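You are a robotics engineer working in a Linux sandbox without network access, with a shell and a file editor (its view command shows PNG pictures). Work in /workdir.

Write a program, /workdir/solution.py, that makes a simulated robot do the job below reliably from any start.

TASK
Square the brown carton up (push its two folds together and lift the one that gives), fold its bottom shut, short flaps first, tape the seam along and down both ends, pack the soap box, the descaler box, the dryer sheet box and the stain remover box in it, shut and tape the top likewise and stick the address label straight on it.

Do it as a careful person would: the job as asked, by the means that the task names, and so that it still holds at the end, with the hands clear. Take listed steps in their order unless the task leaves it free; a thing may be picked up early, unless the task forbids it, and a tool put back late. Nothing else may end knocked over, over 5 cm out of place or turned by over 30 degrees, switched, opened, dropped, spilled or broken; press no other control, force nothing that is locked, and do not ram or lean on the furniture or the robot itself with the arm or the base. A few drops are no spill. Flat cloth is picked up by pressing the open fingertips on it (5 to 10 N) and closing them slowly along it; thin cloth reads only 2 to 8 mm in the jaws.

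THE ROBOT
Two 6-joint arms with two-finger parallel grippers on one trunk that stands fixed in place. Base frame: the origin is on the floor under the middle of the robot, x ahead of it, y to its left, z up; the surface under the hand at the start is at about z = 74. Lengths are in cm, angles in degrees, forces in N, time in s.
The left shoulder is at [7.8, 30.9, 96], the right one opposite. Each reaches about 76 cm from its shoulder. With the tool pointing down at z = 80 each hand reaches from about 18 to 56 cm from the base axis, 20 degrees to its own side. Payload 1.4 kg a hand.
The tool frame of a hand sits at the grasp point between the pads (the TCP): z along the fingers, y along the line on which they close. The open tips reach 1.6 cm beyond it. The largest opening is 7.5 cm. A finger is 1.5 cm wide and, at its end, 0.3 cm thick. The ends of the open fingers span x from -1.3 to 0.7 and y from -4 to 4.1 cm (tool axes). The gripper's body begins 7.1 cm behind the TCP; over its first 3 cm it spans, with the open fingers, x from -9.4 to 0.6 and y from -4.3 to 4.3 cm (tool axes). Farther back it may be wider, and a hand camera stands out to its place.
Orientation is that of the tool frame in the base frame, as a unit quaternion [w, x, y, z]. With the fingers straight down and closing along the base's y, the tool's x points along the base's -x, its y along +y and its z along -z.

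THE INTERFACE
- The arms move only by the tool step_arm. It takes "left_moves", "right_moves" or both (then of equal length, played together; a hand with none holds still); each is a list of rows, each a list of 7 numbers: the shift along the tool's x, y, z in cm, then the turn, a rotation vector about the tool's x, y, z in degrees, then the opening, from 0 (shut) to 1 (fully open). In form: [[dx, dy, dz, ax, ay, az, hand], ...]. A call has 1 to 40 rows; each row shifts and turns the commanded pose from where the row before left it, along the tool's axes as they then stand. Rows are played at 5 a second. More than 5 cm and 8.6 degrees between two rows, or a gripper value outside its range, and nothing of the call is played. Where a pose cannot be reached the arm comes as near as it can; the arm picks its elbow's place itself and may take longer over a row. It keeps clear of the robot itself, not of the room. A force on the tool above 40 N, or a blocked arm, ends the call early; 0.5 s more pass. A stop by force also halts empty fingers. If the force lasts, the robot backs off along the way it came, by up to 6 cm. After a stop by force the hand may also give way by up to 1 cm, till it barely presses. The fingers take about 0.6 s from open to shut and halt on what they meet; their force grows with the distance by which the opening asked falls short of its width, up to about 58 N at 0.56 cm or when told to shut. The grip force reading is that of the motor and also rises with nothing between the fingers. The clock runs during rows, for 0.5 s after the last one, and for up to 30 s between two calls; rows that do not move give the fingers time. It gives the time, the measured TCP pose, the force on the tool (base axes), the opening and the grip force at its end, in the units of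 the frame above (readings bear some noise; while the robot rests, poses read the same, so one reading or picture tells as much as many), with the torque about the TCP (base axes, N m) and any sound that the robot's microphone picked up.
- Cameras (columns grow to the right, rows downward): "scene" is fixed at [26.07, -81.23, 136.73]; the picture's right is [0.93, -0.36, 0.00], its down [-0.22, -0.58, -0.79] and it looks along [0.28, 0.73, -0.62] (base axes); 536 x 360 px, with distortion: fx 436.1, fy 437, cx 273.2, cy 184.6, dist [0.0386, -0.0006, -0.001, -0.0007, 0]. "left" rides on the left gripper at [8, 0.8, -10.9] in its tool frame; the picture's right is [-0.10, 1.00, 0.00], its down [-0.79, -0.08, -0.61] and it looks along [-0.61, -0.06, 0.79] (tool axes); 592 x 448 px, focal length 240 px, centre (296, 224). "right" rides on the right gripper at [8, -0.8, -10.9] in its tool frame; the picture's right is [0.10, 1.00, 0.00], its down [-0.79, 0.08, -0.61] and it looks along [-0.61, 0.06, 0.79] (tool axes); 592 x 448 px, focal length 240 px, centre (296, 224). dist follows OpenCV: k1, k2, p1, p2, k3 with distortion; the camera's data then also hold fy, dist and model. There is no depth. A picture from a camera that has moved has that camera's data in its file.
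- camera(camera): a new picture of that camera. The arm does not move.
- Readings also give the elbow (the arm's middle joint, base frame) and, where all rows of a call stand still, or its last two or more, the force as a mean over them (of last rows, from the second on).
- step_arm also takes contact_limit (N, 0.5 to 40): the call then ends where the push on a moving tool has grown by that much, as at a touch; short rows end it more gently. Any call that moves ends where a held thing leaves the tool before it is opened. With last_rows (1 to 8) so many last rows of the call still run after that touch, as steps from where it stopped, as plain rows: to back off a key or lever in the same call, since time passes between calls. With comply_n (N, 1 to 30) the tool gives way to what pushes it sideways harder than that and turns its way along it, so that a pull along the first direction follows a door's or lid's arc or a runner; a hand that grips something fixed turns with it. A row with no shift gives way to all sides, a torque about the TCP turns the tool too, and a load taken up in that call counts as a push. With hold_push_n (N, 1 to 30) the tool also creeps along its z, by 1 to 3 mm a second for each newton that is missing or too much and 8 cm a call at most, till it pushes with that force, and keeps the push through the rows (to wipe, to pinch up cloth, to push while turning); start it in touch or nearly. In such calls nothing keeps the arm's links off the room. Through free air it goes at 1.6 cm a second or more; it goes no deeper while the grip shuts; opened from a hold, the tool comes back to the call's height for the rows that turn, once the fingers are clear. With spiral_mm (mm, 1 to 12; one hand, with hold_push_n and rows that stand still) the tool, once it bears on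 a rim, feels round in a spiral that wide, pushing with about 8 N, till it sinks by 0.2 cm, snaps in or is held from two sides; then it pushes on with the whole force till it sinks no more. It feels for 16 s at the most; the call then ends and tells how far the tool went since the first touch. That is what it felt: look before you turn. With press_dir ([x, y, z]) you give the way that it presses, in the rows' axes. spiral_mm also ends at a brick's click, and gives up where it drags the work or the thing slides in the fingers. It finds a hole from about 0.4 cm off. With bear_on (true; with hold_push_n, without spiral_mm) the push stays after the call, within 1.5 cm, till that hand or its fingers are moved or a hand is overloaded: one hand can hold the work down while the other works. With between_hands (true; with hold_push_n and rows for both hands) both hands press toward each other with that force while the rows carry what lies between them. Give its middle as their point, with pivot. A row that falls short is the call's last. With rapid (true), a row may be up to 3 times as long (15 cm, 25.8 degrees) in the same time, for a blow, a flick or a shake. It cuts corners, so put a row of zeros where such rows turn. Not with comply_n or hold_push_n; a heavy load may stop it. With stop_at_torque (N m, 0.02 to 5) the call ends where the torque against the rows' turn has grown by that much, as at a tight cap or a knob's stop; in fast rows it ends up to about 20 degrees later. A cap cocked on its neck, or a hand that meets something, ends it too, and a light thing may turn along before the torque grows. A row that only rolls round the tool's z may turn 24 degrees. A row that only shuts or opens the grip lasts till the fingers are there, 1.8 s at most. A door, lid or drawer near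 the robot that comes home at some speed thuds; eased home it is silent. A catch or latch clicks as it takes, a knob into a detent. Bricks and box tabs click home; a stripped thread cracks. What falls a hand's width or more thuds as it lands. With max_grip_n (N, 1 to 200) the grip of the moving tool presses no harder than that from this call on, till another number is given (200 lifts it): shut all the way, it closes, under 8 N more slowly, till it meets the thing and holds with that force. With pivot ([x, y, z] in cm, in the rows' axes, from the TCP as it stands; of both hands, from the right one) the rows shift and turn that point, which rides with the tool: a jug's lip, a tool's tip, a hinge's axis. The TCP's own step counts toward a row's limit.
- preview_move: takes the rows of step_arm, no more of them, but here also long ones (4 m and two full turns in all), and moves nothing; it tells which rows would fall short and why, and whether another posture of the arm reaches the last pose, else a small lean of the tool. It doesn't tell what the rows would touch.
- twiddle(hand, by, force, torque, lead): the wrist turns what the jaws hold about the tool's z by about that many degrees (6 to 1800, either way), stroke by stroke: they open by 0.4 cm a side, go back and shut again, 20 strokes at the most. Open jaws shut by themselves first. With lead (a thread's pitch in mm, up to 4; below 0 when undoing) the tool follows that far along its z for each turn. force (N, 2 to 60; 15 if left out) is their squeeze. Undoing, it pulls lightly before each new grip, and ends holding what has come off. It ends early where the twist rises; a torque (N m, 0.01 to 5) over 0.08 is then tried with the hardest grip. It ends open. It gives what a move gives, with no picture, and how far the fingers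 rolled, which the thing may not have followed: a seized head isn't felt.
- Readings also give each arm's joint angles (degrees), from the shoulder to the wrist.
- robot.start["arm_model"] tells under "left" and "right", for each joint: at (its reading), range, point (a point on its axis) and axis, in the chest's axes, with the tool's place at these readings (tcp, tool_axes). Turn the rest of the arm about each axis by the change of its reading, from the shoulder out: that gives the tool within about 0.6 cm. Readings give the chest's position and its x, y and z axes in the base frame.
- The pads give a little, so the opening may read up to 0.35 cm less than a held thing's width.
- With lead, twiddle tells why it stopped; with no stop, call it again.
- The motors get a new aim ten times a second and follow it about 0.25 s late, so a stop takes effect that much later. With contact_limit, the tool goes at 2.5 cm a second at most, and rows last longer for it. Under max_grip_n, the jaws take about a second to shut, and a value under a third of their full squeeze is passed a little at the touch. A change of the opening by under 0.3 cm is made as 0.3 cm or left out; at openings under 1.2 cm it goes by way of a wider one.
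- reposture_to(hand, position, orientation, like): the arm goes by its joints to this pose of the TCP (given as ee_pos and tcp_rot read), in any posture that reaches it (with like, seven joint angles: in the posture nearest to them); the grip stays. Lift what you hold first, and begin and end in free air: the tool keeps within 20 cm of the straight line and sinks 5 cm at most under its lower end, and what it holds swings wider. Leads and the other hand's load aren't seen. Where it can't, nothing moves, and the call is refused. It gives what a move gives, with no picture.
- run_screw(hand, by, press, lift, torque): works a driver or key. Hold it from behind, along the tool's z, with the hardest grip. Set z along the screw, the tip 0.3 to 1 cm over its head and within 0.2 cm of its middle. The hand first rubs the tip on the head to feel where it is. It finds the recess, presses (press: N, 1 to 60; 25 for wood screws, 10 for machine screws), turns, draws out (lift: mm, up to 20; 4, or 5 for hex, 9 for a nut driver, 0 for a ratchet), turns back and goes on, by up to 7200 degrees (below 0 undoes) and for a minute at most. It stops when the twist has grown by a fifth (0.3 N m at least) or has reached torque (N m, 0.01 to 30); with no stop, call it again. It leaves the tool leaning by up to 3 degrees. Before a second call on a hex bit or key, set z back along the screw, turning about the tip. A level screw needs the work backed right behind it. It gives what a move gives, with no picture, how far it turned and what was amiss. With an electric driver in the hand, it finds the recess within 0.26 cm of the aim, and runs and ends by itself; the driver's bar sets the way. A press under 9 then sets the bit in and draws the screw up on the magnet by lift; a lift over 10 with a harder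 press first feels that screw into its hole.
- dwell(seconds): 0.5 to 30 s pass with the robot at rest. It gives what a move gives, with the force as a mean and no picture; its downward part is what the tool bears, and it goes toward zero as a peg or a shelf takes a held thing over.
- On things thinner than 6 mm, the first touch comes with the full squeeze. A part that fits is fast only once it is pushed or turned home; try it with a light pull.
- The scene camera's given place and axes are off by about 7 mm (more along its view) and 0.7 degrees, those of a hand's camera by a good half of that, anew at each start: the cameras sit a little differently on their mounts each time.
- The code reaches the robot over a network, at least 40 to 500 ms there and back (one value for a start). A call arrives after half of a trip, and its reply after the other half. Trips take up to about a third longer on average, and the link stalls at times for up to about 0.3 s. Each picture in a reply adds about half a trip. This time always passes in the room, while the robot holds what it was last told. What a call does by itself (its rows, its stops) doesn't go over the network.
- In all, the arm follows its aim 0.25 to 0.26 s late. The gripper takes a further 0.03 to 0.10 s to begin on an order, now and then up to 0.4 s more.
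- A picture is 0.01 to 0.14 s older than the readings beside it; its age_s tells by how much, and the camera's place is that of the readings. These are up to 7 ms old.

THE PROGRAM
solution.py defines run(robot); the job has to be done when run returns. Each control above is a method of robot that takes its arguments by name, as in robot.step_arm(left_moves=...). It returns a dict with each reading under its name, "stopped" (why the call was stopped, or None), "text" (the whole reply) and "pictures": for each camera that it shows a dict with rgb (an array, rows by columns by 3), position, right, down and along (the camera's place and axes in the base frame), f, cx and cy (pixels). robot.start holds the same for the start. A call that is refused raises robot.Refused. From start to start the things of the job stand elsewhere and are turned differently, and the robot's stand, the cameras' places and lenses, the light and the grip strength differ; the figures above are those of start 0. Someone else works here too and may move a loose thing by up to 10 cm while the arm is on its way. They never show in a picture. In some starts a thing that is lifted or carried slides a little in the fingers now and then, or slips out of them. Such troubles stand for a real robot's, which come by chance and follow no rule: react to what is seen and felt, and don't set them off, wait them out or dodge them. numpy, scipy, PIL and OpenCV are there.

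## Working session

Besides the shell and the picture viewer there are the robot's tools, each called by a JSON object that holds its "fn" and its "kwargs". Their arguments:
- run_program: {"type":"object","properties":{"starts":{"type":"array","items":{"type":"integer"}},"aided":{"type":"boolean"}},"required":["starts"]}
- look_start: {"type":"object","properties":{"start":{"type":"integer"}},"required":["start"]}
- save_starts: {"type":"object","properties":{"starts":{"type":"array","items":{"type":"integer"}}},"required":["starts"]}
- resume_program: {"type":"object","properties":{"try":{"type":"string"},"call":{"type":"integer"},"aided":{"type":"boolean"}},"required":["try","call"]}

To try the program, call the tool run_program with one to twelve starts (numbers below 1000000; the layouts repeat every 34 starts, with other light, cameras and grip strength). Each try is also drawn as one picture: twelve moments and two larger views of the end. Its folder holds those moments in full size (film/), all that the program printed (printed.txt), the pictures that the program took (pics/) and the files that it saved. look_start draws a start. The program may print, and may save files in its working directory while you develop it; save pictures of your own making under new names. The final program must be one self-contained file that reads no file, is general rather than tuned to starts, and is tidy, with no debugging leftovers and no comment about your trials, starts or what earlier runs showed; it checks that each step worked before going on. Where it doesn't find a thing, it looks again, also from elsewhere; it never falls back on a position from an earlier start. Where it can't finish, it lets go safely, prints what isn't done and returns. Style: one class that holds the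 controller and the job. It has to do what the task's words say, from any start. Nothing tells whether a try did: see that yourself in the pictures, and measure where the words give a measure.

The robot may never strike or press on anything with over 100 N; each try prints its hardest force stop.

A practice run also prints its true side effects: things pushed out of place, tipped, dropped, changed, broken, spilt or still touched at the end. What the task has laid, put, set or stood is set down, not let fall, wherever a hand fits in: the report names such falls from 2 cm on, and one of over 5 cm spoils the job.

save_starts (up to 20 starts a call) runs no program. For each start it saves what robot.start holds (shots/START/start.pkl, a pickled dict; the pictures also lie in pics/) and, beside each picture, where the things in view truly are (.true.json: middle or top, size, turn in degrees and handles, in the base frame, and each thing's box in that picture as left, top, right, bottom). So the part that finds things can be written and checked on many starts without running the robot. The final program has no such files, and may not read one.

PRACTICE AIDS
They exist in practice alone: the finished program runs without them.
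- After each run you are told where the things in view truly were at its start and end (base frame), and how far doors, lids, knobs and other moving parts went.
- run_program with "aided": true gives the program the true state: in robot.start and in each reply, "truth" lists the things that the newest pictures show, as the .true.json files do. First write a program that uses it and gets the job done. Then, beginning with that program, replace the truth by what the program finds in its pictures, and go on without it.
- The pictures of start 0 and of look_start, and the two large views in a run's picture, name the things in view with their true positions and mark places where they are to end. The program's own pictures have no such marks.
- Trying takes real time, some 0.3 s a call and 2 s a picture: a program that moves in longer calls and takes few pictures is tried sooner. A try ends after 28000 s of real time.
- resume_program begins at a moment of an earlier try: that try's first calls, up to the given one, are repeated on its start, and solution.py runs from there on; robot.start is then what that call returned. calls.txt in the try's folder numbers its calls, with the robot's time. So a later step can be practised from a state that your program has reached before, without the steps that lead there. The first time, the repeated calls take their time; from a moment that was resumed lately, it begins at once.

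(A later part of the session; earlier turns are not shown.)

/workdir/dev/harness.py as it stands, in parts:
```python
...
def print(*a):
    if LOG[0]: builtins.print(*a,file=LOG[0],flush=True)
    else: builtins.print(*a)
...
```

```bash
cd /workdir; cat src/a_base.py src/b_things.py; cat dev/upic.py
```

```text
"""Set up a flat carton, tape its bottom, pack four boxes, tape its top and label it.

Lengths are in cm, angles in degrees and forces in N, all in the base frame.
"""
import heapq
import re
from collections import Counter
from contextlib import suppress
from functools import partial
from itertools import accumulate, product, takewhile
from types import SimpleNamespace

import cv2
import numpy as np
from scipy.linalg import block_diag
from scipy.spatial.transform import Rotation

X, Y, Z = np.eye(3)
ZERO, EMPTY = np.zeros(3), np.zeros((0, 4))
LEFT, RIGHT = 'left', 'right'
OTHER = {LEFT: RIGHT, RIGHT: LEFT}
TABLE = 74.0


def vec(*values):
    return np.array(values, float)


def norm(v):
    return np.linalg.norm(v, axis=-1)


def sin(deg):
    return np.sin(np.radians(deg))


def cos(deg):
    return np.cos(np.radians(deg))


def heading(v):
    return np.degrees(np.arctan2(v[1], v[0]))


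def wrap(deg, period=360):
    return (deg + period / 2) % period - period / 2


def spin(rotvec):
    return cv2.Rodrigues(np.radians(np.asarray(rotvec, float)))[0]


def rot(axis, deg):
    return spin(axis * deg)


def turn_between(a, b):
    """Rotation vector from a to b, in the axes of a."""
    return np.degrees(Rotation.from_matrix(a.T @ b).as_rotvec())


def placed(pose, points):
    """Points of a thing that rests on the table at this (x, y, heading)."""
    return vec(*pose[:2], TABLE) + points @ rot(Z, pose[2]).T


def down(yaw=0, tilt=0, roll=0):
    """Tool pointing down, tilted towards the heading yaw; without roll the camera is behind."""
    return rot(Z, yaw) @ rot(Y, 180 - tilt) @ rot(Z, roll)


# The arms. Joints: yaw, shoulder, elbow, wrist pitch, wrist swing, roll.
MOUNT = {LEFT: vec(6, 30, 96), RIGHT: vec(6, -30, 96)}
UPPER_ARM, FOREARM, ELBOW_OFFSET, WRIST, STRETCH = 26.4, 24.5, 6.0, 7.4, 51.3
FLANGE = vec(4.4, 0, 16.62)
LOWEST, HIGHEST = vec(-148, -88, 25, -88, -88, -118), vec(148, 118, 175, 88, 88, 118)
STIFFNESS = vec(80, 80, 80, 10, 10, 10) * 100  # N cm per radian
MOST_LAG = (32, 15)  # turn and shift behind its aim at which an arm is not yet taken for blocked
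TIP = vec(-0.3, 0, 1.6)
FINGER_BALLS = vec((-0.3, 0.2, 0.7, 1), (-0.9, 0.5, -1.5, 1.5), (-1.8, 0.9, -4, 2.3))
HAND_BALLS = vec((-2, 2.2, -8.3, 2.7), (-2, -2.2, -8.3, 2.7), (-7, 2.2, -8.3, 2.7), (-7, -2.2, -8.3, 2.7),
                 (-4.4, 0, -12.5, 3.5), (-4.4, 0, -16.6, 4), (1, 0, -11.6, 1.6), (4.5, 0, -11.6, 1.6),
                 (8.6, 0, -11.7, 2.4))
LINK_RADII = vec(4, 3.2, 4, 3.3, 3.3, 3.5, 4.5, 4, 4)
# What is learnt from pictures and touches: the offsets of the joints and of the cameras' mounts.
OFFSETS = {LEFT: slice(0, 6), RIGHT: slice(6, 12)}
MOUNTS = {'scene': slice(12, 18), LEFT: slice(18, 24), RIGHT: slice(24, 30)}
ERRORS = vec(*(1.2, 2, 2.5, 2.5, 2.5, 1.5) * 2, *(0.5,) * 5, 0.9, *(0.3, 0.3, 0.3, 0.2, 0.2, 0.4) * 2)
TRUNK = [(vec(0, 0, 88.3), np.eye(3), vec(15.3, 40, 1.2))] + [(p - 3 * Z, np.eye(3), vec(5, 5, 4.5)) for p in MOUNT.values()]


def forward(hand, joints):
    """TCP position, tool axes and points along the links, for one posture or many."""
    q = np.moveaxis(np.asarray(joints, float), -1, 0)
    s, c = sin(q), cos(q)
    outward = np.stack([c[0], s[0], 0 * s[0]], -1)

    def ray(angle):
        return sin(angle)[..., None] * outward + cos(angle)[..., None] * Z

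    forearm, pitch = ray(q[1] + q[2]), q[1] + q[2] + q[3]
    shoulder = MOUNT[hand] + 2 * outward
    elbow = shoulder + UPPER_ARM * ray(q[1])
    wrist = elbow + FOREARM * forearm + ELBOW_OFFSET * ray(q[1] + q[2] - 90)
    ahead, under, side = ray(pitch), ray(pitch + 90), np.stack([-s[0], c[0], 0 * s[0]], -1)
    swung = c[4, ..., None] * side + s[4, ..., None] * ahead
    axes = np.stack([c[5, ..., None] * under + s[5, ..., None] * swung, c[5, ..., None] * swung - s[5, ..., None] * under,
                     c[4, ..., None] * ahead - s[4, ..., None] * side], -1)
    links = ([wrist + 3.7 * ahead, wrist + WRIST * ahead - 5.3 * under] + [wrist - d * forearm for d in (0, 7, 14, 21)]
             + [shoulder + t * (elbow - shoulder) for t in (1, 0.7, 0.4)])
    return wrist + WRIST * ahead + axes @ FLANGE, axes, np.stack(links, -2)


def inverse(hand, tcp, axes, farthest=np.inf):
    """Joint angles for a TCP pose, and how far they stay inside their limits."""
    w = tcp - axes @ FLANGE - MOUNT[hand]
    yaw = heading(w)
    m = rot(Z, -yaw) @ axes
    pitch = (heading((m[2, 2], m[0, 2])) + 90) % 360 - 90
    out, up = np.hypot(w[0], w[1]) - 2 - WRIST * sin(pitch), w[2] - WRIST * cos(pitch)
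    span, lower = min(np.hypot(out, up), farthest), np.hypot(FOREARM, ELBOW_OFFSET)
    bend = np.degrees(np.arccos(np.clip((span**2 - UPPER_ARM**2 - lower**2) / (2 * UPPER_ARM * lower), -1, 1)))
    shoulder = heading((up, out)) - heading((UPPER_ARM + lower * cos(bend), lower * sin(bend)))
    elbow = bend + heading((FOREARM, ELBOW_OFFSET))
    q = vec(yaw, shoulder, elbow, pitch - shoulder - elbow,
            -np.degrees(np.arcsin(np.clip(m[1, 2], -1, 1))), heading((m[1, 1], m[1, 0])))
    return q, min((q - LOWEST).min(), (HIGHEST - q).min()) - 5 * max(0, span - UPPER_ARM - lower)


def within_reach(hand, tcp, axes):
    """The pose itself or, where joints would be at their ends, the one that the arm takes instead."""
    return forward(hand, np.clip(inverse(hand, tcp, axes, STRETCH)[0], LOWEST + 1, HIGHEST - 1))[:2]


def one_row(start, goal):
    """As much of the way between two poses (tcp, axes, opening) as one row may go."""
    shift, turn = goal[0] - start[0], turn_between(start[1], goal[1])
    part = 1 / max(1, norm(shift) / 4.98, norm(turn) / 8.58)
    return start[0] + part * shift, start[1] @ spin(part * turn), goal[2]


def jacobian(hand, joints, point=ZERO):
    """Turn of the tool and shift of a point on it, for a degree of each joint."""
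    tcp, r, _ = forward(hand, np.vstack([joints, joints + 0.01 * np.eye(6)]))
    at = tcp + r @ point
    return np.vstack([Rotation.from_matrix(r[1:] @ r[0].T).as_rotvec(degrees=True).T, (at[1:] - at[0]).T]) / 0.01


def pushing(hand, p, axes, force, moment=ZERO, point=TIP, max_lag=30):
    """Aim at which the soft arm, with its point held at p, exerts this force and moment (N cm)."""
    q = inverse(hand, p - axes @ point, axes)[0]
    rates = jacobian(hand, q, point)
    lag = np.degrees(np.r_[moment, np.degrees(force)] @ rates / STIFFNESS)
    excess = max(1, np.abs(lag).max() / max_lag, norm(rates[:3] @ lag) / MOST_LAG[0], norm(rates[3:] @ lag) / MOST_LAG[1])
    tcp, r, _ = forward(hand, q + lag / excess)
    return tcp + r @ point, r


def box_distance(points, *boxes):
    """Distance of each point from the nearest of the boxes (centre, axes, half size)."""
    centres, axes, halves = map(np.array, zip(*boxes))
    d = np.abs(np.swapaxes(axes, 1, 2) @ (points.reshape(-1, 3).T - centres[..., None])) - halves[..., None]
    return (np.sqrt((np.maximum(d, 0)**2).sum(1)) + np.minimum(d.max(1), 0)).min(0).reshape(points.shape[:-1])


# The carton: u along its long side, v along its short side, w along the tube.
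HALF_LONG, HALF_SHORT, HALF_HIGH, FLAP, CARD = 10.65, 7.6, 5.05, 7.4, 0.35
CREASES = (10.5, 7.5)  # u and v of the upright creases, on the walls' inner faces
SHORT_HINGE, LID = 4.7, 0.6  # short flaps' hinges above the middle; shut flaps' top above those hinges
FLAT_SKEW = 88
OPEN, TENT, SHUT = (0, 0, 0, 0), (86, 86, 36, 44), (90, 90, 90, 90)  # flap angles: left, right, far, near
FOLD_YAW, TAPE_YAW = 90, 128
HOLD = 6.5  # u at which the left hand holds the long flaps shut

BOXES = {'soap box': vec(8.2, 5.0, 3.2), 'descaler box': vec(8.0, 4.8, 4.2),
         'dryer sheet box': vec(8.5, 5.2, 3.6), 'stain remover box': vec(7.5, 4.0, 3.6)}

# The tape gun, from a point on its handle: x towards the head, z up while it lies.
ROLLER, ROLL, GUN_MASS_CENTRE = vec(23.5, -3.3, 0), vec(13.2, 2.55, 0), vec(12, 1, 0)
GUN_WEIGHT, GUN_HEIGHT, TAPE_WIDTH = 4.5, 2.9, 4.8
WALL_GIVE = 0.4  # how far wall and pads give under the roller
HANDLE, HUB = (vec(1.25, 0, 0), vec(7.2, 1.1, 1.4)), (2.45, 3.75)
GUN_PARTS = {'handle': HANDLE, 'roll': (ROLL, vec(5.2, 5.2, 2.9)), 'roller': (vec(21, -1.5, 0), vec(4, 3.2, 2.9))}
GUN_BALLS = vec((-5, 0, 0, 2), (-1, 0, 0, 2), (6, 0, 0, 2), (*ROLL, 5.8), (19, -1, 0, 3), (*ROLLER, 2.7))
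# Grips on its handle: the first is the one for taping, the others serve to slide it about.
GUN_GRIPS = [(vec(5.5, 0, -2), down(0, 20, 180)), (vec(3.5, 0, -2), down(0, 35)), (vec(1.5, 0, -2), down(0, 8)),
             (vec(-1, 0, -1.6), down(0, 48)), (vec(1.5, 0, -2), down(180, 22))]
GUN_STEP = vec(3.5, 3.5, 20)

LABEL = vec(11.4, 7.6, 0.1)
LABEL_HEIGHT, LABEL_SIDE = 7.5, 2.9
FEEDER = (vec(2.6, 0, -3.75), vec(5.9, 6, 3.75))  # from the label's middle, x away from its free end


def working_gun(yaw, lean):
    """Axes of the gun standing on its roller, its handle leaning towards the heading yaw."""
    return rot(Z, yaw) @ rot(Y, lean) @ np.column_stack([-Z, -X, Y])


PARKED = {LEFT: (vec(25, 48, 98), down(35, 10)), RIGHT: (vec(22, -55, 99), down(-55, 15))}
BOX_GRIP, FLOOR = 22, 0.8
QUARTERS = [(1, -1), (1, 1), (-1, -1), (-1, 1)]  # of the carton's floor, by the signs of u and v
GRID = vec(*[[(x, y, TABLE) for y in range(-72, 51)] for x in range(12, 91)])
FOOT = vec(*[(x, y, 0) for x in (-1, -0.5, 0, 0.5, 1) for y in (-1, 0, 1)])
"""dev/upic.py cols scale RUN name ... : montage of a plain run's pictures (name = 250_left)"""
import sys,cv2; sys.path.insert(0,'/workdir/dev')
from mont import mont
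import glob
ims=[]
for n in sys.argv[4:]:
    f=sorted(glob.glob(f'/workdir/runs/{sys.argv[3]}/pics/{n}*.png'))[0]
    im=cv2.imread(f)
    if 'scene' not in f: im=cv2.rotate(im,cv2.ROTATE_180)
    cv2.putText(im,f.split('/')[-1][:-4],(4,16),0,0.55,(0,255,255),1,cv2.LINE_AA); ims.append(im)
mont(ims,int(sys.argv[1]),'/workdir/tmp/m.png',float(sys.argv[2]))
```

```bash
cd /workdir; sed -n 875,1237p src/e_job.py
```

```text
                if self.strayed(self.spot, FOLD_YAW, 5):
                    self.shift(self.spot, FOLD_YAW, 8)
                return
        raise RuntimeError('the carton did not turn over')

    # ------------------------------------------------------------------ the boxes

    def set_box(self, name, place, yaw, size=None):
        if size is not None:
            self.sizes[name] = size
        self.obstacles[name] = (vec(*place[:2], TABLE + self.sizes[name][2] / 2), rot(Z, yaw), self.sizes[name] / 2)

    def box_grips(self, packing):
        """Ways to take a box: (cost, (tip's place along the box, tilt, its heading, misalignment, lean across))."""
        if packing:
            return [(0, (-2.3, -23, turn, 0, 0)) for turn in (0, 180)]
        return [(0.03 * abs(tilt - 10) + 0.3 * abs(along) + 0.004 * skew**2 + 0.008 * lean**2, (along, tilt, turn, skew, lean))
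                for along in (0.5, -1.5, 2) for tilt in (10, 25, 40, 53) for turn in (0, 180)
                for skew in (0, 15, -15, 30, -30) for lean in (0, 12, -12, 24, -24)]

    def box_poses(self, name, centre, frame, grip):
        """Tip poses above and at a box, and the box's pose in the hand once the jaws have aligned it."""
        along, tilt, turn, skew, lean = grip
        _, width, height = self.sizes[name]
        held = frame @ rot(Z, turn + skew) @ rot(X, lean)
        axes = held @ down(0, tilt)
        rise = max(1.6, height - 2, 0.6 + 0.03 * tilt) + 0.02 * abs(lean)
        tip = centre + frame @ rot(Z, turn) @ X * along + Z * (rise - height / 2)
        opening = min(1, (width + 2.2 + 0.06 * (abs(skew) + abs(lean))) / 7.5)
        back = Z * 7 if tilt < 30 else Z * 5 - 4 * axes[:, 2]
        return [(tip + back, axes, opening), (tip, axes, opening)], (axes.T @ (centre - tip) * vec(1, 0, 1), axes.T @ held)

    def plan_grasp(self, hand, name, packing=False, pose=None, prefer=None):
        centre, frame = pose or self.obstacles[name][:2]
        options = self.box_grips(packing)
        chance = np.random.default_rng(self.misses[name]).random(len(options)) * 3 * (self.misses[name] > 1 and not packing)
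        return self.rate(hand, [(cost + more - (grip == prefer), grip) for (cost, grip), more in zip(options, chance)],
                         lambda grip: self.box_poses(name, centre, frame, grip)[0][::-1], ignore=(name, 'arm'), room=0.6)

    def take_box(self, hand, name, packing=False):
        """Grasp and lift a box. Returns its pose in the hand, or None if that did not work."""
        grip = None
        for look in range(4):
            grip = self.plan_grasp(hand, name, packing, prefer=grip)[1]
            if grip is None:
                return None
            (above, at), (offset, turn) = self.box_poses(name, *self.obstacles[name][:2], grip)
            if look and norm(self.tip(hand) - above[0]) < 5.5 and norm(turn_between(self.aim(hand)[1], above[1])) < 35:
                break
            self.travel(hand, *self.choose(hand, [(1, above), (0, (above[0] + 3 * Z, *above[1:]))], lambda pose: [pose], (name, 'arm')))
            self.see_box(hand, name)
        self.travel(hand, *above)
        if self.reach(hand, (at[0] + 0.45 * (above[0] - at[0]),), at, within=1.2):
            self.grip(hand, 0, max_grip_n=BOX_GRIP)
            self.move(**{hand: [(at[0] + 3 * Z, None), (above[0], None)]}, step=2)
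        if abs(self.gap(hand) - self.sizes[name][1]) > 0.7:
            if self.command[hand][2] == 0 and self.gap(hand) > 2.8:
                self.move(**{hand: (at[0], None)}, step=2)
            self.grip(hand, 1)
            self.move(**{hand: above[:2]}, step=2)
            self.misses[name] += 1
            self.find_box(name)
            return None
        del self.obstacles[name]
        self.source = ((at[0] + 0.2 * Z, at[1]), above)
        self.load[hand] = np.array([[*(TIP + offset + turn[:, 0] * side * 2), 3.2] for side in (-1, 1)])
        return offset, turn

    def drop_pose(self, held, centre, frame, opening=0):
        axes = frame @ held[1].T
        return centre - axes @ held[0], axes, opening

    def let_go(self, hand, name, spare):
        self.load[hand] = EMPTY
        self.move(**{hand: (None, None, (self.sizes[name][1] + spare) / 7.5)}, wait=3)

    def move_box(self, hand, name, places):
        """Take a box to the best of the (cost, (x, y, yaw)) places that the hand reaches."""
        held = self.take_box(hand, name)
        if held is None:
            return
        height, opening = TABLE + self.sizes[name][2] / 2 + 0.3, min(1, (self.sizes[name][1] + 2) / 7.5)

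        def poses(place):
            return [self.drop_pose(held, vec(*place[:2], height + rise), rot(Z, place[2]), opening) for rise in (0, 7)]

        options = [(cost, (x, y, yaw + turn)) for cost, (x, y, yaw) in places for turn in (0, 180)]
        cost, place = self.rate(hand, options, poses, ignore=('table', 'arm'), room=1)
        if cost > 30:
            raise RuntimeError(f'there is no free place for the {name}')
        self.set_down(hand, name, *poses(place))
        self.set_box(name, place, place[2])

    def set_down(self, hand, name, at, above):
        self.travel(hand, *above[:2])
        self.reach(hand, at[:2])
        self.let_go(hand, name, 2)
        self.move(**{hand: (above[0] + 2 * Z, None)}, step=2)

    def outline_of(self, name, pose=None):
        """Points round a box's foot."""
        centre, axes = pose or self.obstacles[name][:2]
        return centre + (FOOT * self.sizes[name] / 2) @ axes.T

    def needed_space(self):
        """Blocks of the space in which the carton is squared up, moved and turned."""
        yaw, u = heading(self.axes[:, 0]), self.axes[:, 0]
        start, goal = vec(*self.centre[:2], TABLE) + 7.5 * u, vec(*self.spot, TABLE)
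        space = [(start + 13 * u, rot(Z, yaw), vec(4.5, 5, 9))] + [(goal, rot(Z, a), vec(12.5, 10, 9)) for a in (FOLD_YAW, TAPE_YAW)]
        space.append((vec(*self.folding_spot[:2], TABLE), rot(Z, FOLD_YAW), vec(14.5, 10, 9)))
        for t in np.linspace(0, 1, 5):
            middle, frame = start + (vec(*self.lying_spot, TABLE) - start) * t, rot(Z, yaw + (FOLD_YAW - yaw) * t)
            space += [(middle, frame, vec(11.5, 13.4, 9)), (middle + 13 * frame[:, 0], frame, vec(4.5, 4.5, 9))]
        return space

    def free_places(self, name, xs, ys, yaws, keep_off=()):
        """(cost, place) for the places on the bare table that leave room round the box."""
        places, others = [], [box for other, box in self.obstacles.items() if other != name]
        for place in ((x, y, yaw) for x in xs for y in ys for yaw in yaws if x > self.table_edge + 5):
            foot = self.outline_of(name, (vec(*place[:2], TABLE + 0.5), rot(Z, place[2])))
            room = box_distance(foot, *others).min()
            if room > 1.5 and foot[:, 0].min() > self.table_edge + 1 and (not keep_off or box_distance(foot, *keep_off).min() > 1):
                places.append((0.6 * max(0, 4 - room)**2 + 0.3 * max(0, self.table_edge + 9 - place[0]), place))
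        return places

    def grasp_cost(self, hand, name, packing=False, pose=None):
        return self.plan_grasp(hand, name, packing, pose)[0]

    def clear_space(self):
        """Set aside the boxes that are in the way, or that the standing carton would put out of reach."""
        space, flat = self.needed_space(), self.obstacles['carton']
        standing = (vec(*self.spot, TABLE + 9), np.eye(3), vec(8, 11, 9))
        for attempt in range(16):
            self.obstacles['carton'] = standing
            waiting = [name for name in BOXES if box_distance(self.outline_of(name), *space).min() < 0
                       or (self.obstacles[name][0][1] < 0 and min(self.grasp_cost(hand, name) for hand in OTHER) > 6)]
            self.obstacles['carton'] = flat
            if not waiting:
                return
            cost, hand, name = min((self.grasp_cost(hand, name) + 4 * (hand == RIGHT), hand, name) for hand in OTHER for name in waiting)
            here = self.obstacles[name][0]
            places = self.free_places(name, range(26, 58, 3), range(-2, 40, 3), range(-60, 61, 30), space)
            if hand == RIGHT:  # failing these, a place from which the left hand can take it on
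                places += [(cost + 3, place) for cost, place in self.free_places(name, range(26, 58, 3), range(-8, 12, 3), range(-60, 91, 30))]
            self.fetch(hand, name, lambda: self.move_box(hand, name, [(cost + 0.03 * norm(place[:2] - here[:2]), place) for cost, place in places]))
        raise RuntimeError('the boxes could not be set aside')

    def fetch(self, hand, name, action):
        """Do something with a box. If that fails, put the box back unless it has left the fingers, and find it again."""
        self.park(OTHER[hand])
        try:
            action()
        except RuntimeError as trouble:
            self.trace(f'TROUBLE {trouble}')
            if not isinstance(trouble, Lost):
                self.misses[name] += 1
            if len(self.load[hand]):
                with suppress(Lost):
                    self.set_down(hand, name, *self.source)
            self.grip(hand, 1)
            self.find_box(name)

    def handover_places(self, name):
        """Places beside the carton from which the right hand can take a box for packing."""
        places = []
        for cost, place in self.free_places(name, range(26, 53, 3), range(-6, 10, 3), (-30, -45, -15, 0, 15)):
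            pose = (vec(*place[:2], TABLE + self.sizes[name][2] / 2), rot(Z, place[2]))
            if (more := self.grasp_cost(RIGHT, name, True, pose)) < 2.5:
                places.append((cost + more + 0.05 * abs(place[1]), place))
        return places

    def put_in(self, name):
        """Lower a box into the emptiest quarter of the carton, the hand leaning towards the carton's middle."""
        end, side = min(QUARTERS, key=lambda quarter: round(self.filled[quarter], 1))
        held = self.take_box(RIGHT, name, packing=True)
        if held is None:
            return
        _, width, height = self.sizes[name]
        along = self.axes @ rot(Z, 90 + 90 * end)

        def pose(u, v, rise, lean):
            frame = along @ rot(X, -lean * side * end)
            corner = self.centre + self.axes @ vec(u * end, v * side, 0)
            corner[2] = TABLE + FLOOR + rise
            return self.drop_pose(held, corner + frame @ vec(0, -side * end * width / 2, height / 2), frame)[:2]

        edge, lean = (0.2, 2) if side > 0 else (4 - width / 2, 20)
        way = [pose(3.2, -width / 2, 18.5, -14 * side), pose(3.2, 0.8 * (side > 0) - width / 2, 8, -3 * side), pose(5.1, edge, 5, lean)]
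        with suppress(Lost):
            self.travel(RIGHT, *way[0])
            self.move(right=way[1:], step=1.2, turn=5)
            for leaning in (lean, lean - 5, lean + 3):  # the wrist may come down on a flap
                p, axes = pose(5.1, edge, 0, leaning)
                self.move(right=[(p + 3.5 * Z, axes), (p + Z, None), pushing(RIGHT, p, axes, -3 * Z)], step=1.2, turn=5, wait=1)
                self.trace(f'down {end} {side} lean {leaning} error {(p - self.tip(RIGHT)) @ self.axes}')
                if self.tip(RIGHT)[2] < p[2] + 1.1:
                    break
        inside = len(self.load[RIGHT])
        self.let_go(RIGHT, name, 0.9)
        if inside and side < 0:  # push it towards its wall, to leave room for a finger beside it
            self.move(right=[pose(5.1, edge + 1.5, rise, leaning) for rise in (0.3, 4)], step=0.8)
        if box_distance(self.tip(RIGHT), self.obstacles['carton']) < 0:
            self.move(right=[pose for pose in way[::-1] if pose[0][2] > self.tip(RIGHT)[2]], step=1.5, turn=5)
        self.travel(RIGHT, *way[0], 1)
        shares = self.see_inside(name)
        self.see_carton()
        if inside:
            self.filled[end, side] += 1
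            return
        if sum(shares) <= 0.1:
            try:
                return self.find_box(name)
            except RuntimeError:
                if sum(shares) < 0.01:
                    raise
        self.filled = {quarter: self.filled[quarter] + part / sum(shares) for quarter, part in zip(QUARTERS, shares)}

    def pack(self):
        for attempt in range(30):
            waiting = [name for name in BOXES if name in self.obstacles]
            if not waiting:
                return
            ready = [name for name in waiting if self.obstacles[name][0][1] < 12 and self.grasp_cost(RIGHT, name, True) < 4]
            if ready:
                self.fetch(RIGHT, ready[0], lambda: self.put_in(ready[0]))
                continue
            cost, hand, name = min((self.grasp_cost(hand, name) + 4 * (hand == RIGHT) + 0.5 * waiting.index(name), hand, name)
                                   for hand in OTHER for name in waiting)
            self.fetch(hand, name, lambda: self.move_box(hand, name, self.handover_places(name)))
        raise RuntimeError('not all boxes could be packed')

    def park(self, hand):
        p, axes = PARKED[hand]
        if norm(self.tip(hand) - p) > 3:
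            self.travel(hand, p, axes, 1)

    # ------------------------------------------------------------------ the label

    def set_label(self, x, y, yaw):
        self.label = (vec(x, y, TABLE + LABEL_HEIGHT), yaw)
        self.obstacles['feeder'] = (self.label[0] + rot(Z, yaw) @ FEEDER[0], rot(Z, yaw), FEEDER[1])
        self.obstacles['label'] = (self.label[0], rot(Z, yaw), LABEL / 2 + 0.7)

    def label_carton(self):
        for attempt in range(3):
            self.take_label()
            with suppress(Lost):
                self.stick_label()
            if self.see_label_on_lid():
                return
            self.find_label()
        raise RuntimeError('the label is not on the lid')

    def take_label(self):
        """Pinch the end of the label that stands out of the feeder and peel it off."""
        goal, laid = self.at(LABEL[0] / 2 - 1.6, LABEL_SIDE, LID + 1), self.axes @ rot(Z, 180)
        options = [(0.1 * abs(pitch - 25) + 0.05 * abs(swing), rot(Y, pitch) @ rot(Z, swing) @ down(0, 90, roll))
                   for pitch in (25, 32, 40, 50) for swing in (0, 20, -20, 40, -40) for roll in (90, -90)]

        def on_label(x, z=0):
            return self.label[0] + rot(Z, self.label[1]) @ vec(x + 1.6 - LABEL[0] / 2, 0, z)

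        def poses(tool):
            axes = rot(Z, self.label[1]) @ tool
            return [(on_label(0) - 4 * axes[:, 2], axes, 0.45), (on_label(0), axes, 0.45), (goal, laid @ tool, 0)]

        self.label_tool = self.choose(LEFT, options, poses, ignore=('feeder', 'label', 'carton', 'arm'))
        for look in range(3):
            before = poses(self.label_tool)[0]
            self.travel(LEFT, *before)
            self.see_label()
            if norm(poses(self.label_tool)[0][0] - self.tip(LEFT)) < 2:
                break
        self.reach(LEFT, *poses(self.label_tool)[:2], step=1)
        self.grip(LEFT, 0, max_grip_n=200)
        del self.obstacles['label']
        self.move(left=[(on_label(x, z), None) for x, z in ((-1, 1), (-4, 3), (-9, 10))], step=1)
        self.load[LEFT] = np.array([[*(TIP + self.label_tool.T @ vec(*p)), 3.8] for p in ((3, 0, -1.5), (6, 0, -4.5))])

    def stick_label(self):
        """Let the label's free end down on the lid, lay the rest and press it on all over."""
        free = LABEL[0] - 1.6

        def held(rise, back=0):
            return self.at(np.sqrt(free**2 - min(rise, 7)**2) - LABEL[0] / 2 + back, LABEL_SIDE, LID + rise), self.axes @ rot(Z, 180) @ self.label_tool

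        options = [(0.02 * abs(tilt - 30) + 0.01 * abs(yaw + 30), self.axes @ down(yaw, tilt))
                   for tilt in (15, 30, 45) for yaw in range(-120, 1, 30)]
        tool = self.choose(RIGHT, options, lambda axes: [(self.at(u, LABEL_SIDE, w), axes, 0) for u, w in ((-13, 6), (5, 1))],
                           ignore=('carton', 'arm'))

        def dabs(*places):
            way = []
            for u in places:
                above = (self.at(u, LABEL_SIDE, LID + 1.3), tool)
                way += [above, pushing(RIGHT, self.at(u, LABEL_SIDE, LID + 0.1), tool, -7 * Z), (None, None), (None, None), above]
            return way

        self.travel(RIGHT, self.at(-13, LABEL_SIDE, 6), tool, 0)
        self.travel(LEFT, *held(11))
        self.load[LEFT] = EMPTY
        expected = self.centre
        if self.glance(RIGHT) and norm(self.centre - expected) > 2:
            self.move(left=held(11), right=(self.at(-13, LABEL_SIDE, 6), None), step=2)
        self.move(left=[held(rise) for rise in (7, 5.5, 4, 2.5, 1.5)], step=0.8, wait=1)
        self.move(right=[(self.at(-5, LABEL_SIDE, 4), None)] + dabs(-4.8, -3.2, -1.6)[:-1], step=1)
        self.move(left=(*held(1.6), 0.2), wait=2)
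        self.move(left=[held(1.6, 3), held(3, 8)], step=1)
        self.move(left=held(8, 14))
        self.move(right=dabs(-1.6)[-1:] + dabs(0, 1.6, 3.2, 4.8), step=1.2)
        self.move(right=(self.at(-12, LABEL_SIDE, 10), None))

    def return_gun(self):
        def arrival(grip, pose):
            return 0 if norm((pose - self.gun_home)[:2]) < 1.5 and abs(wrap(pose[2] - self.gun_home[2])) < 8 else np.inf

        for attempt in range(3):
            self.bring_gun(arrival)
            self.lay_gun_down()
            self.find_gun()
            if norm((self.gun - self.gun_home)[:2]) < 3 and abs(wrap(self.gun[2] - self.gun_home[2])) < 15:
                break
        else:
            raise RuntimeError('the tape gun is not in its place')
        for hand in OTHER:
            self.park(hand)

    def free_hands(self, *hands):
        """Let go and draw back from the work."""
        for hand in hands:
            with suppress(RuntimeError):
                if len(self.load[hand]) and hand == RIGHT and 'handle' not in self.obstacles:
                    if box_distance(self.tip(RIGHT, self.roller), self.obstacles['carton']) < 4:  # drawing away cuts the tape
                        self.move(right=(self.tip(RIGHT) + 9 * Z - 3 * self.axes[:, 0], self.pose(RIGHT)[1]), step=1)
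                    self.put_gun_down()
                elif self.clearance(hand, self.joints(hand), self.command[hand][2], ('arm',)) < 1.5:
                    self.move(**{hand: (self.tip(hand), self.pose(hand)[1], max(0.4, self.command[hand][2]))}, wait=1)
                    self.move(**{hand: (self.tip(hand) + (6 * Z - 4 * self.pose(hand)[1][:, 2]) * (self.tip(hand)[2] < 100), None)}, step=2)

    def work(self):
        """Do the job step by step. Where a step fails, let go and tell what is left."""
        shut = [self.fold_flaps, self.turn_for_taping, self.fold_near_flap, self.shut_far_flap]
        job = {'square the carton up': [self.survey, self.clear_space, self.square_up],
               'fold its bottom shut': [self.stand_up, *shut],
               'tape its bottom': [self.tape],
               'pack the boxes': [self.turn_over, self.pack],
               'fold its top shut': shut,
               'tape its top': [self.tape],
               'stick the label on': [self.label_carton],
               'put the tape gun back': [self.return_gun]}
        for index, steps in enumerate(job.values()):
            try:
                for step in steps:
                    step()
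            except Exception as trouble:
                print(f'Stopped because {trouble}. Not done: {", ".join(list(job)[index:])}.')
                self.free_hands(RIGHT, LEFT)
                return
        print('The carton is packed, taped and labelled.')


def run(robot):
    Packer(robot).work()
```

View /workdir/runs/106_start2005/film.png

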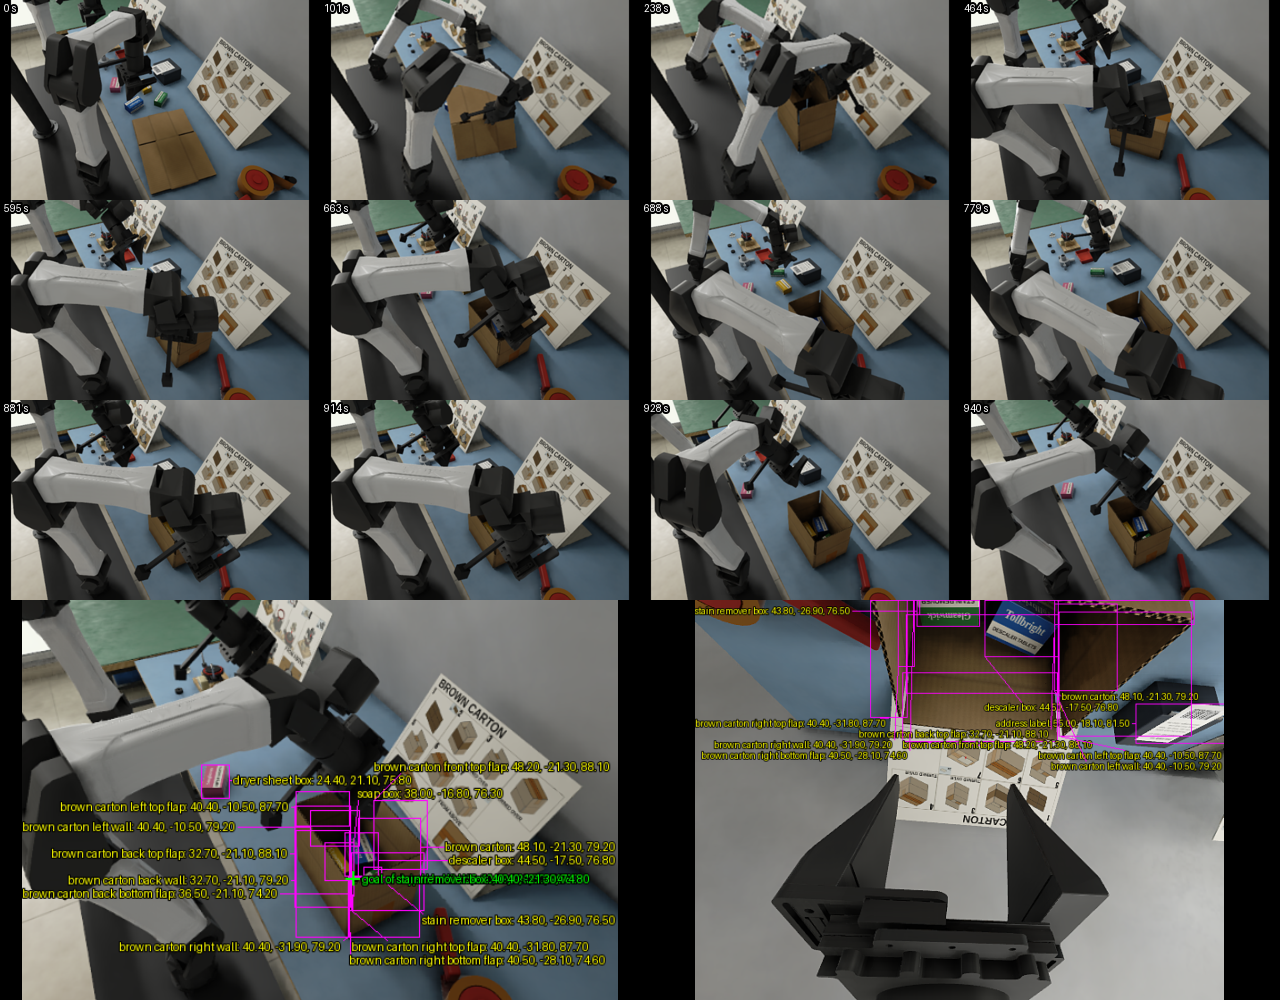

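```bash
cd /workdir; ls runs/106_start2000/film; python - <<'E'
import cv2,glob,numpy as np
ims=[]
for s in range(2000,2012):
    if s==2005: continue
    im=cv2.imread(f'runs/106_start{s}/film.png')
    c=im[600:1000,0:640].copy()
    cv2.putText(c,str(s),(4,20),0,0.7,(0,255,255),2)
    ims.append(c)
print(im.shape)
E
cat runs/106_start2000/calls.txt | tail -5; ls runs/106_start2000/pics | tail -12
```

```text
00_0s.png
01_87s.png
02_158s.png
03_334s.png
04_474s.png
05_599s.png
06_692s.png
07_853s.png
08_945s.png
09_1055s.png
10_1129s.png
11_1202s.png
(1000, 1280, 3)
588 1195.6 s step_arm
589 1195.8 s camera
590 1196.2 s camera
591 1200.1 s step_arm
592 1202.4 s step_arm
616_left.json
616_left.png
617_right.json
617_right.png
619_right.json
619_right.png
620_scene.json
620_scene.png
630_right.json
630_right.png
631_scene.json
631_scene.png
```

```bash
cd /workdir; cat > dev/ends.py <<'E'
"""dev/ends.py RUN start... : last film frame and last left/right hand views of the carton for each start -> tmp/m.png"""
import sys,cv2,glob,numpy as np
rows=[]
for s in sys.argv[2:]:
    d=f'/workdir/runs/{sys.argv[1]}_start{s}'
    a=cv2.imread(sorted(glob.glob(d+'/film/*.png'))[-1])
    l=sorted(glob.glob(d+'/pics/*_left.png'))[-1]
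    n=int(l.split('/')[-1][:3])
    r=[f for f in sorted(glob.glob(d+'/pics/*_right.png')) if int(f.split('/')[-1][:3])>n][0]
    ims=[cv2.resize(a,(400,270))]+[cv2.resize(cv2.rotate(cv2.imread(f),cv2.ROTATE_180)[130:,60:530],(400,270)) for f in (l,r)]
    row=np.hstack(ims); cv2.putText(row,s,(4,20),0,0.7,(0,255,255),2); rows.append(row)
cv2.imwrite('/workdir/tmp/m.png',np.vstack(rows))
E
python dev/ends.py 106 2000 2001 2002 2003 2004 2006; cp tmp/m.png tmp/m1.png; python dev/ends.py 106 2007 2008 2009 2010 2011
```

```text
(no output)
```

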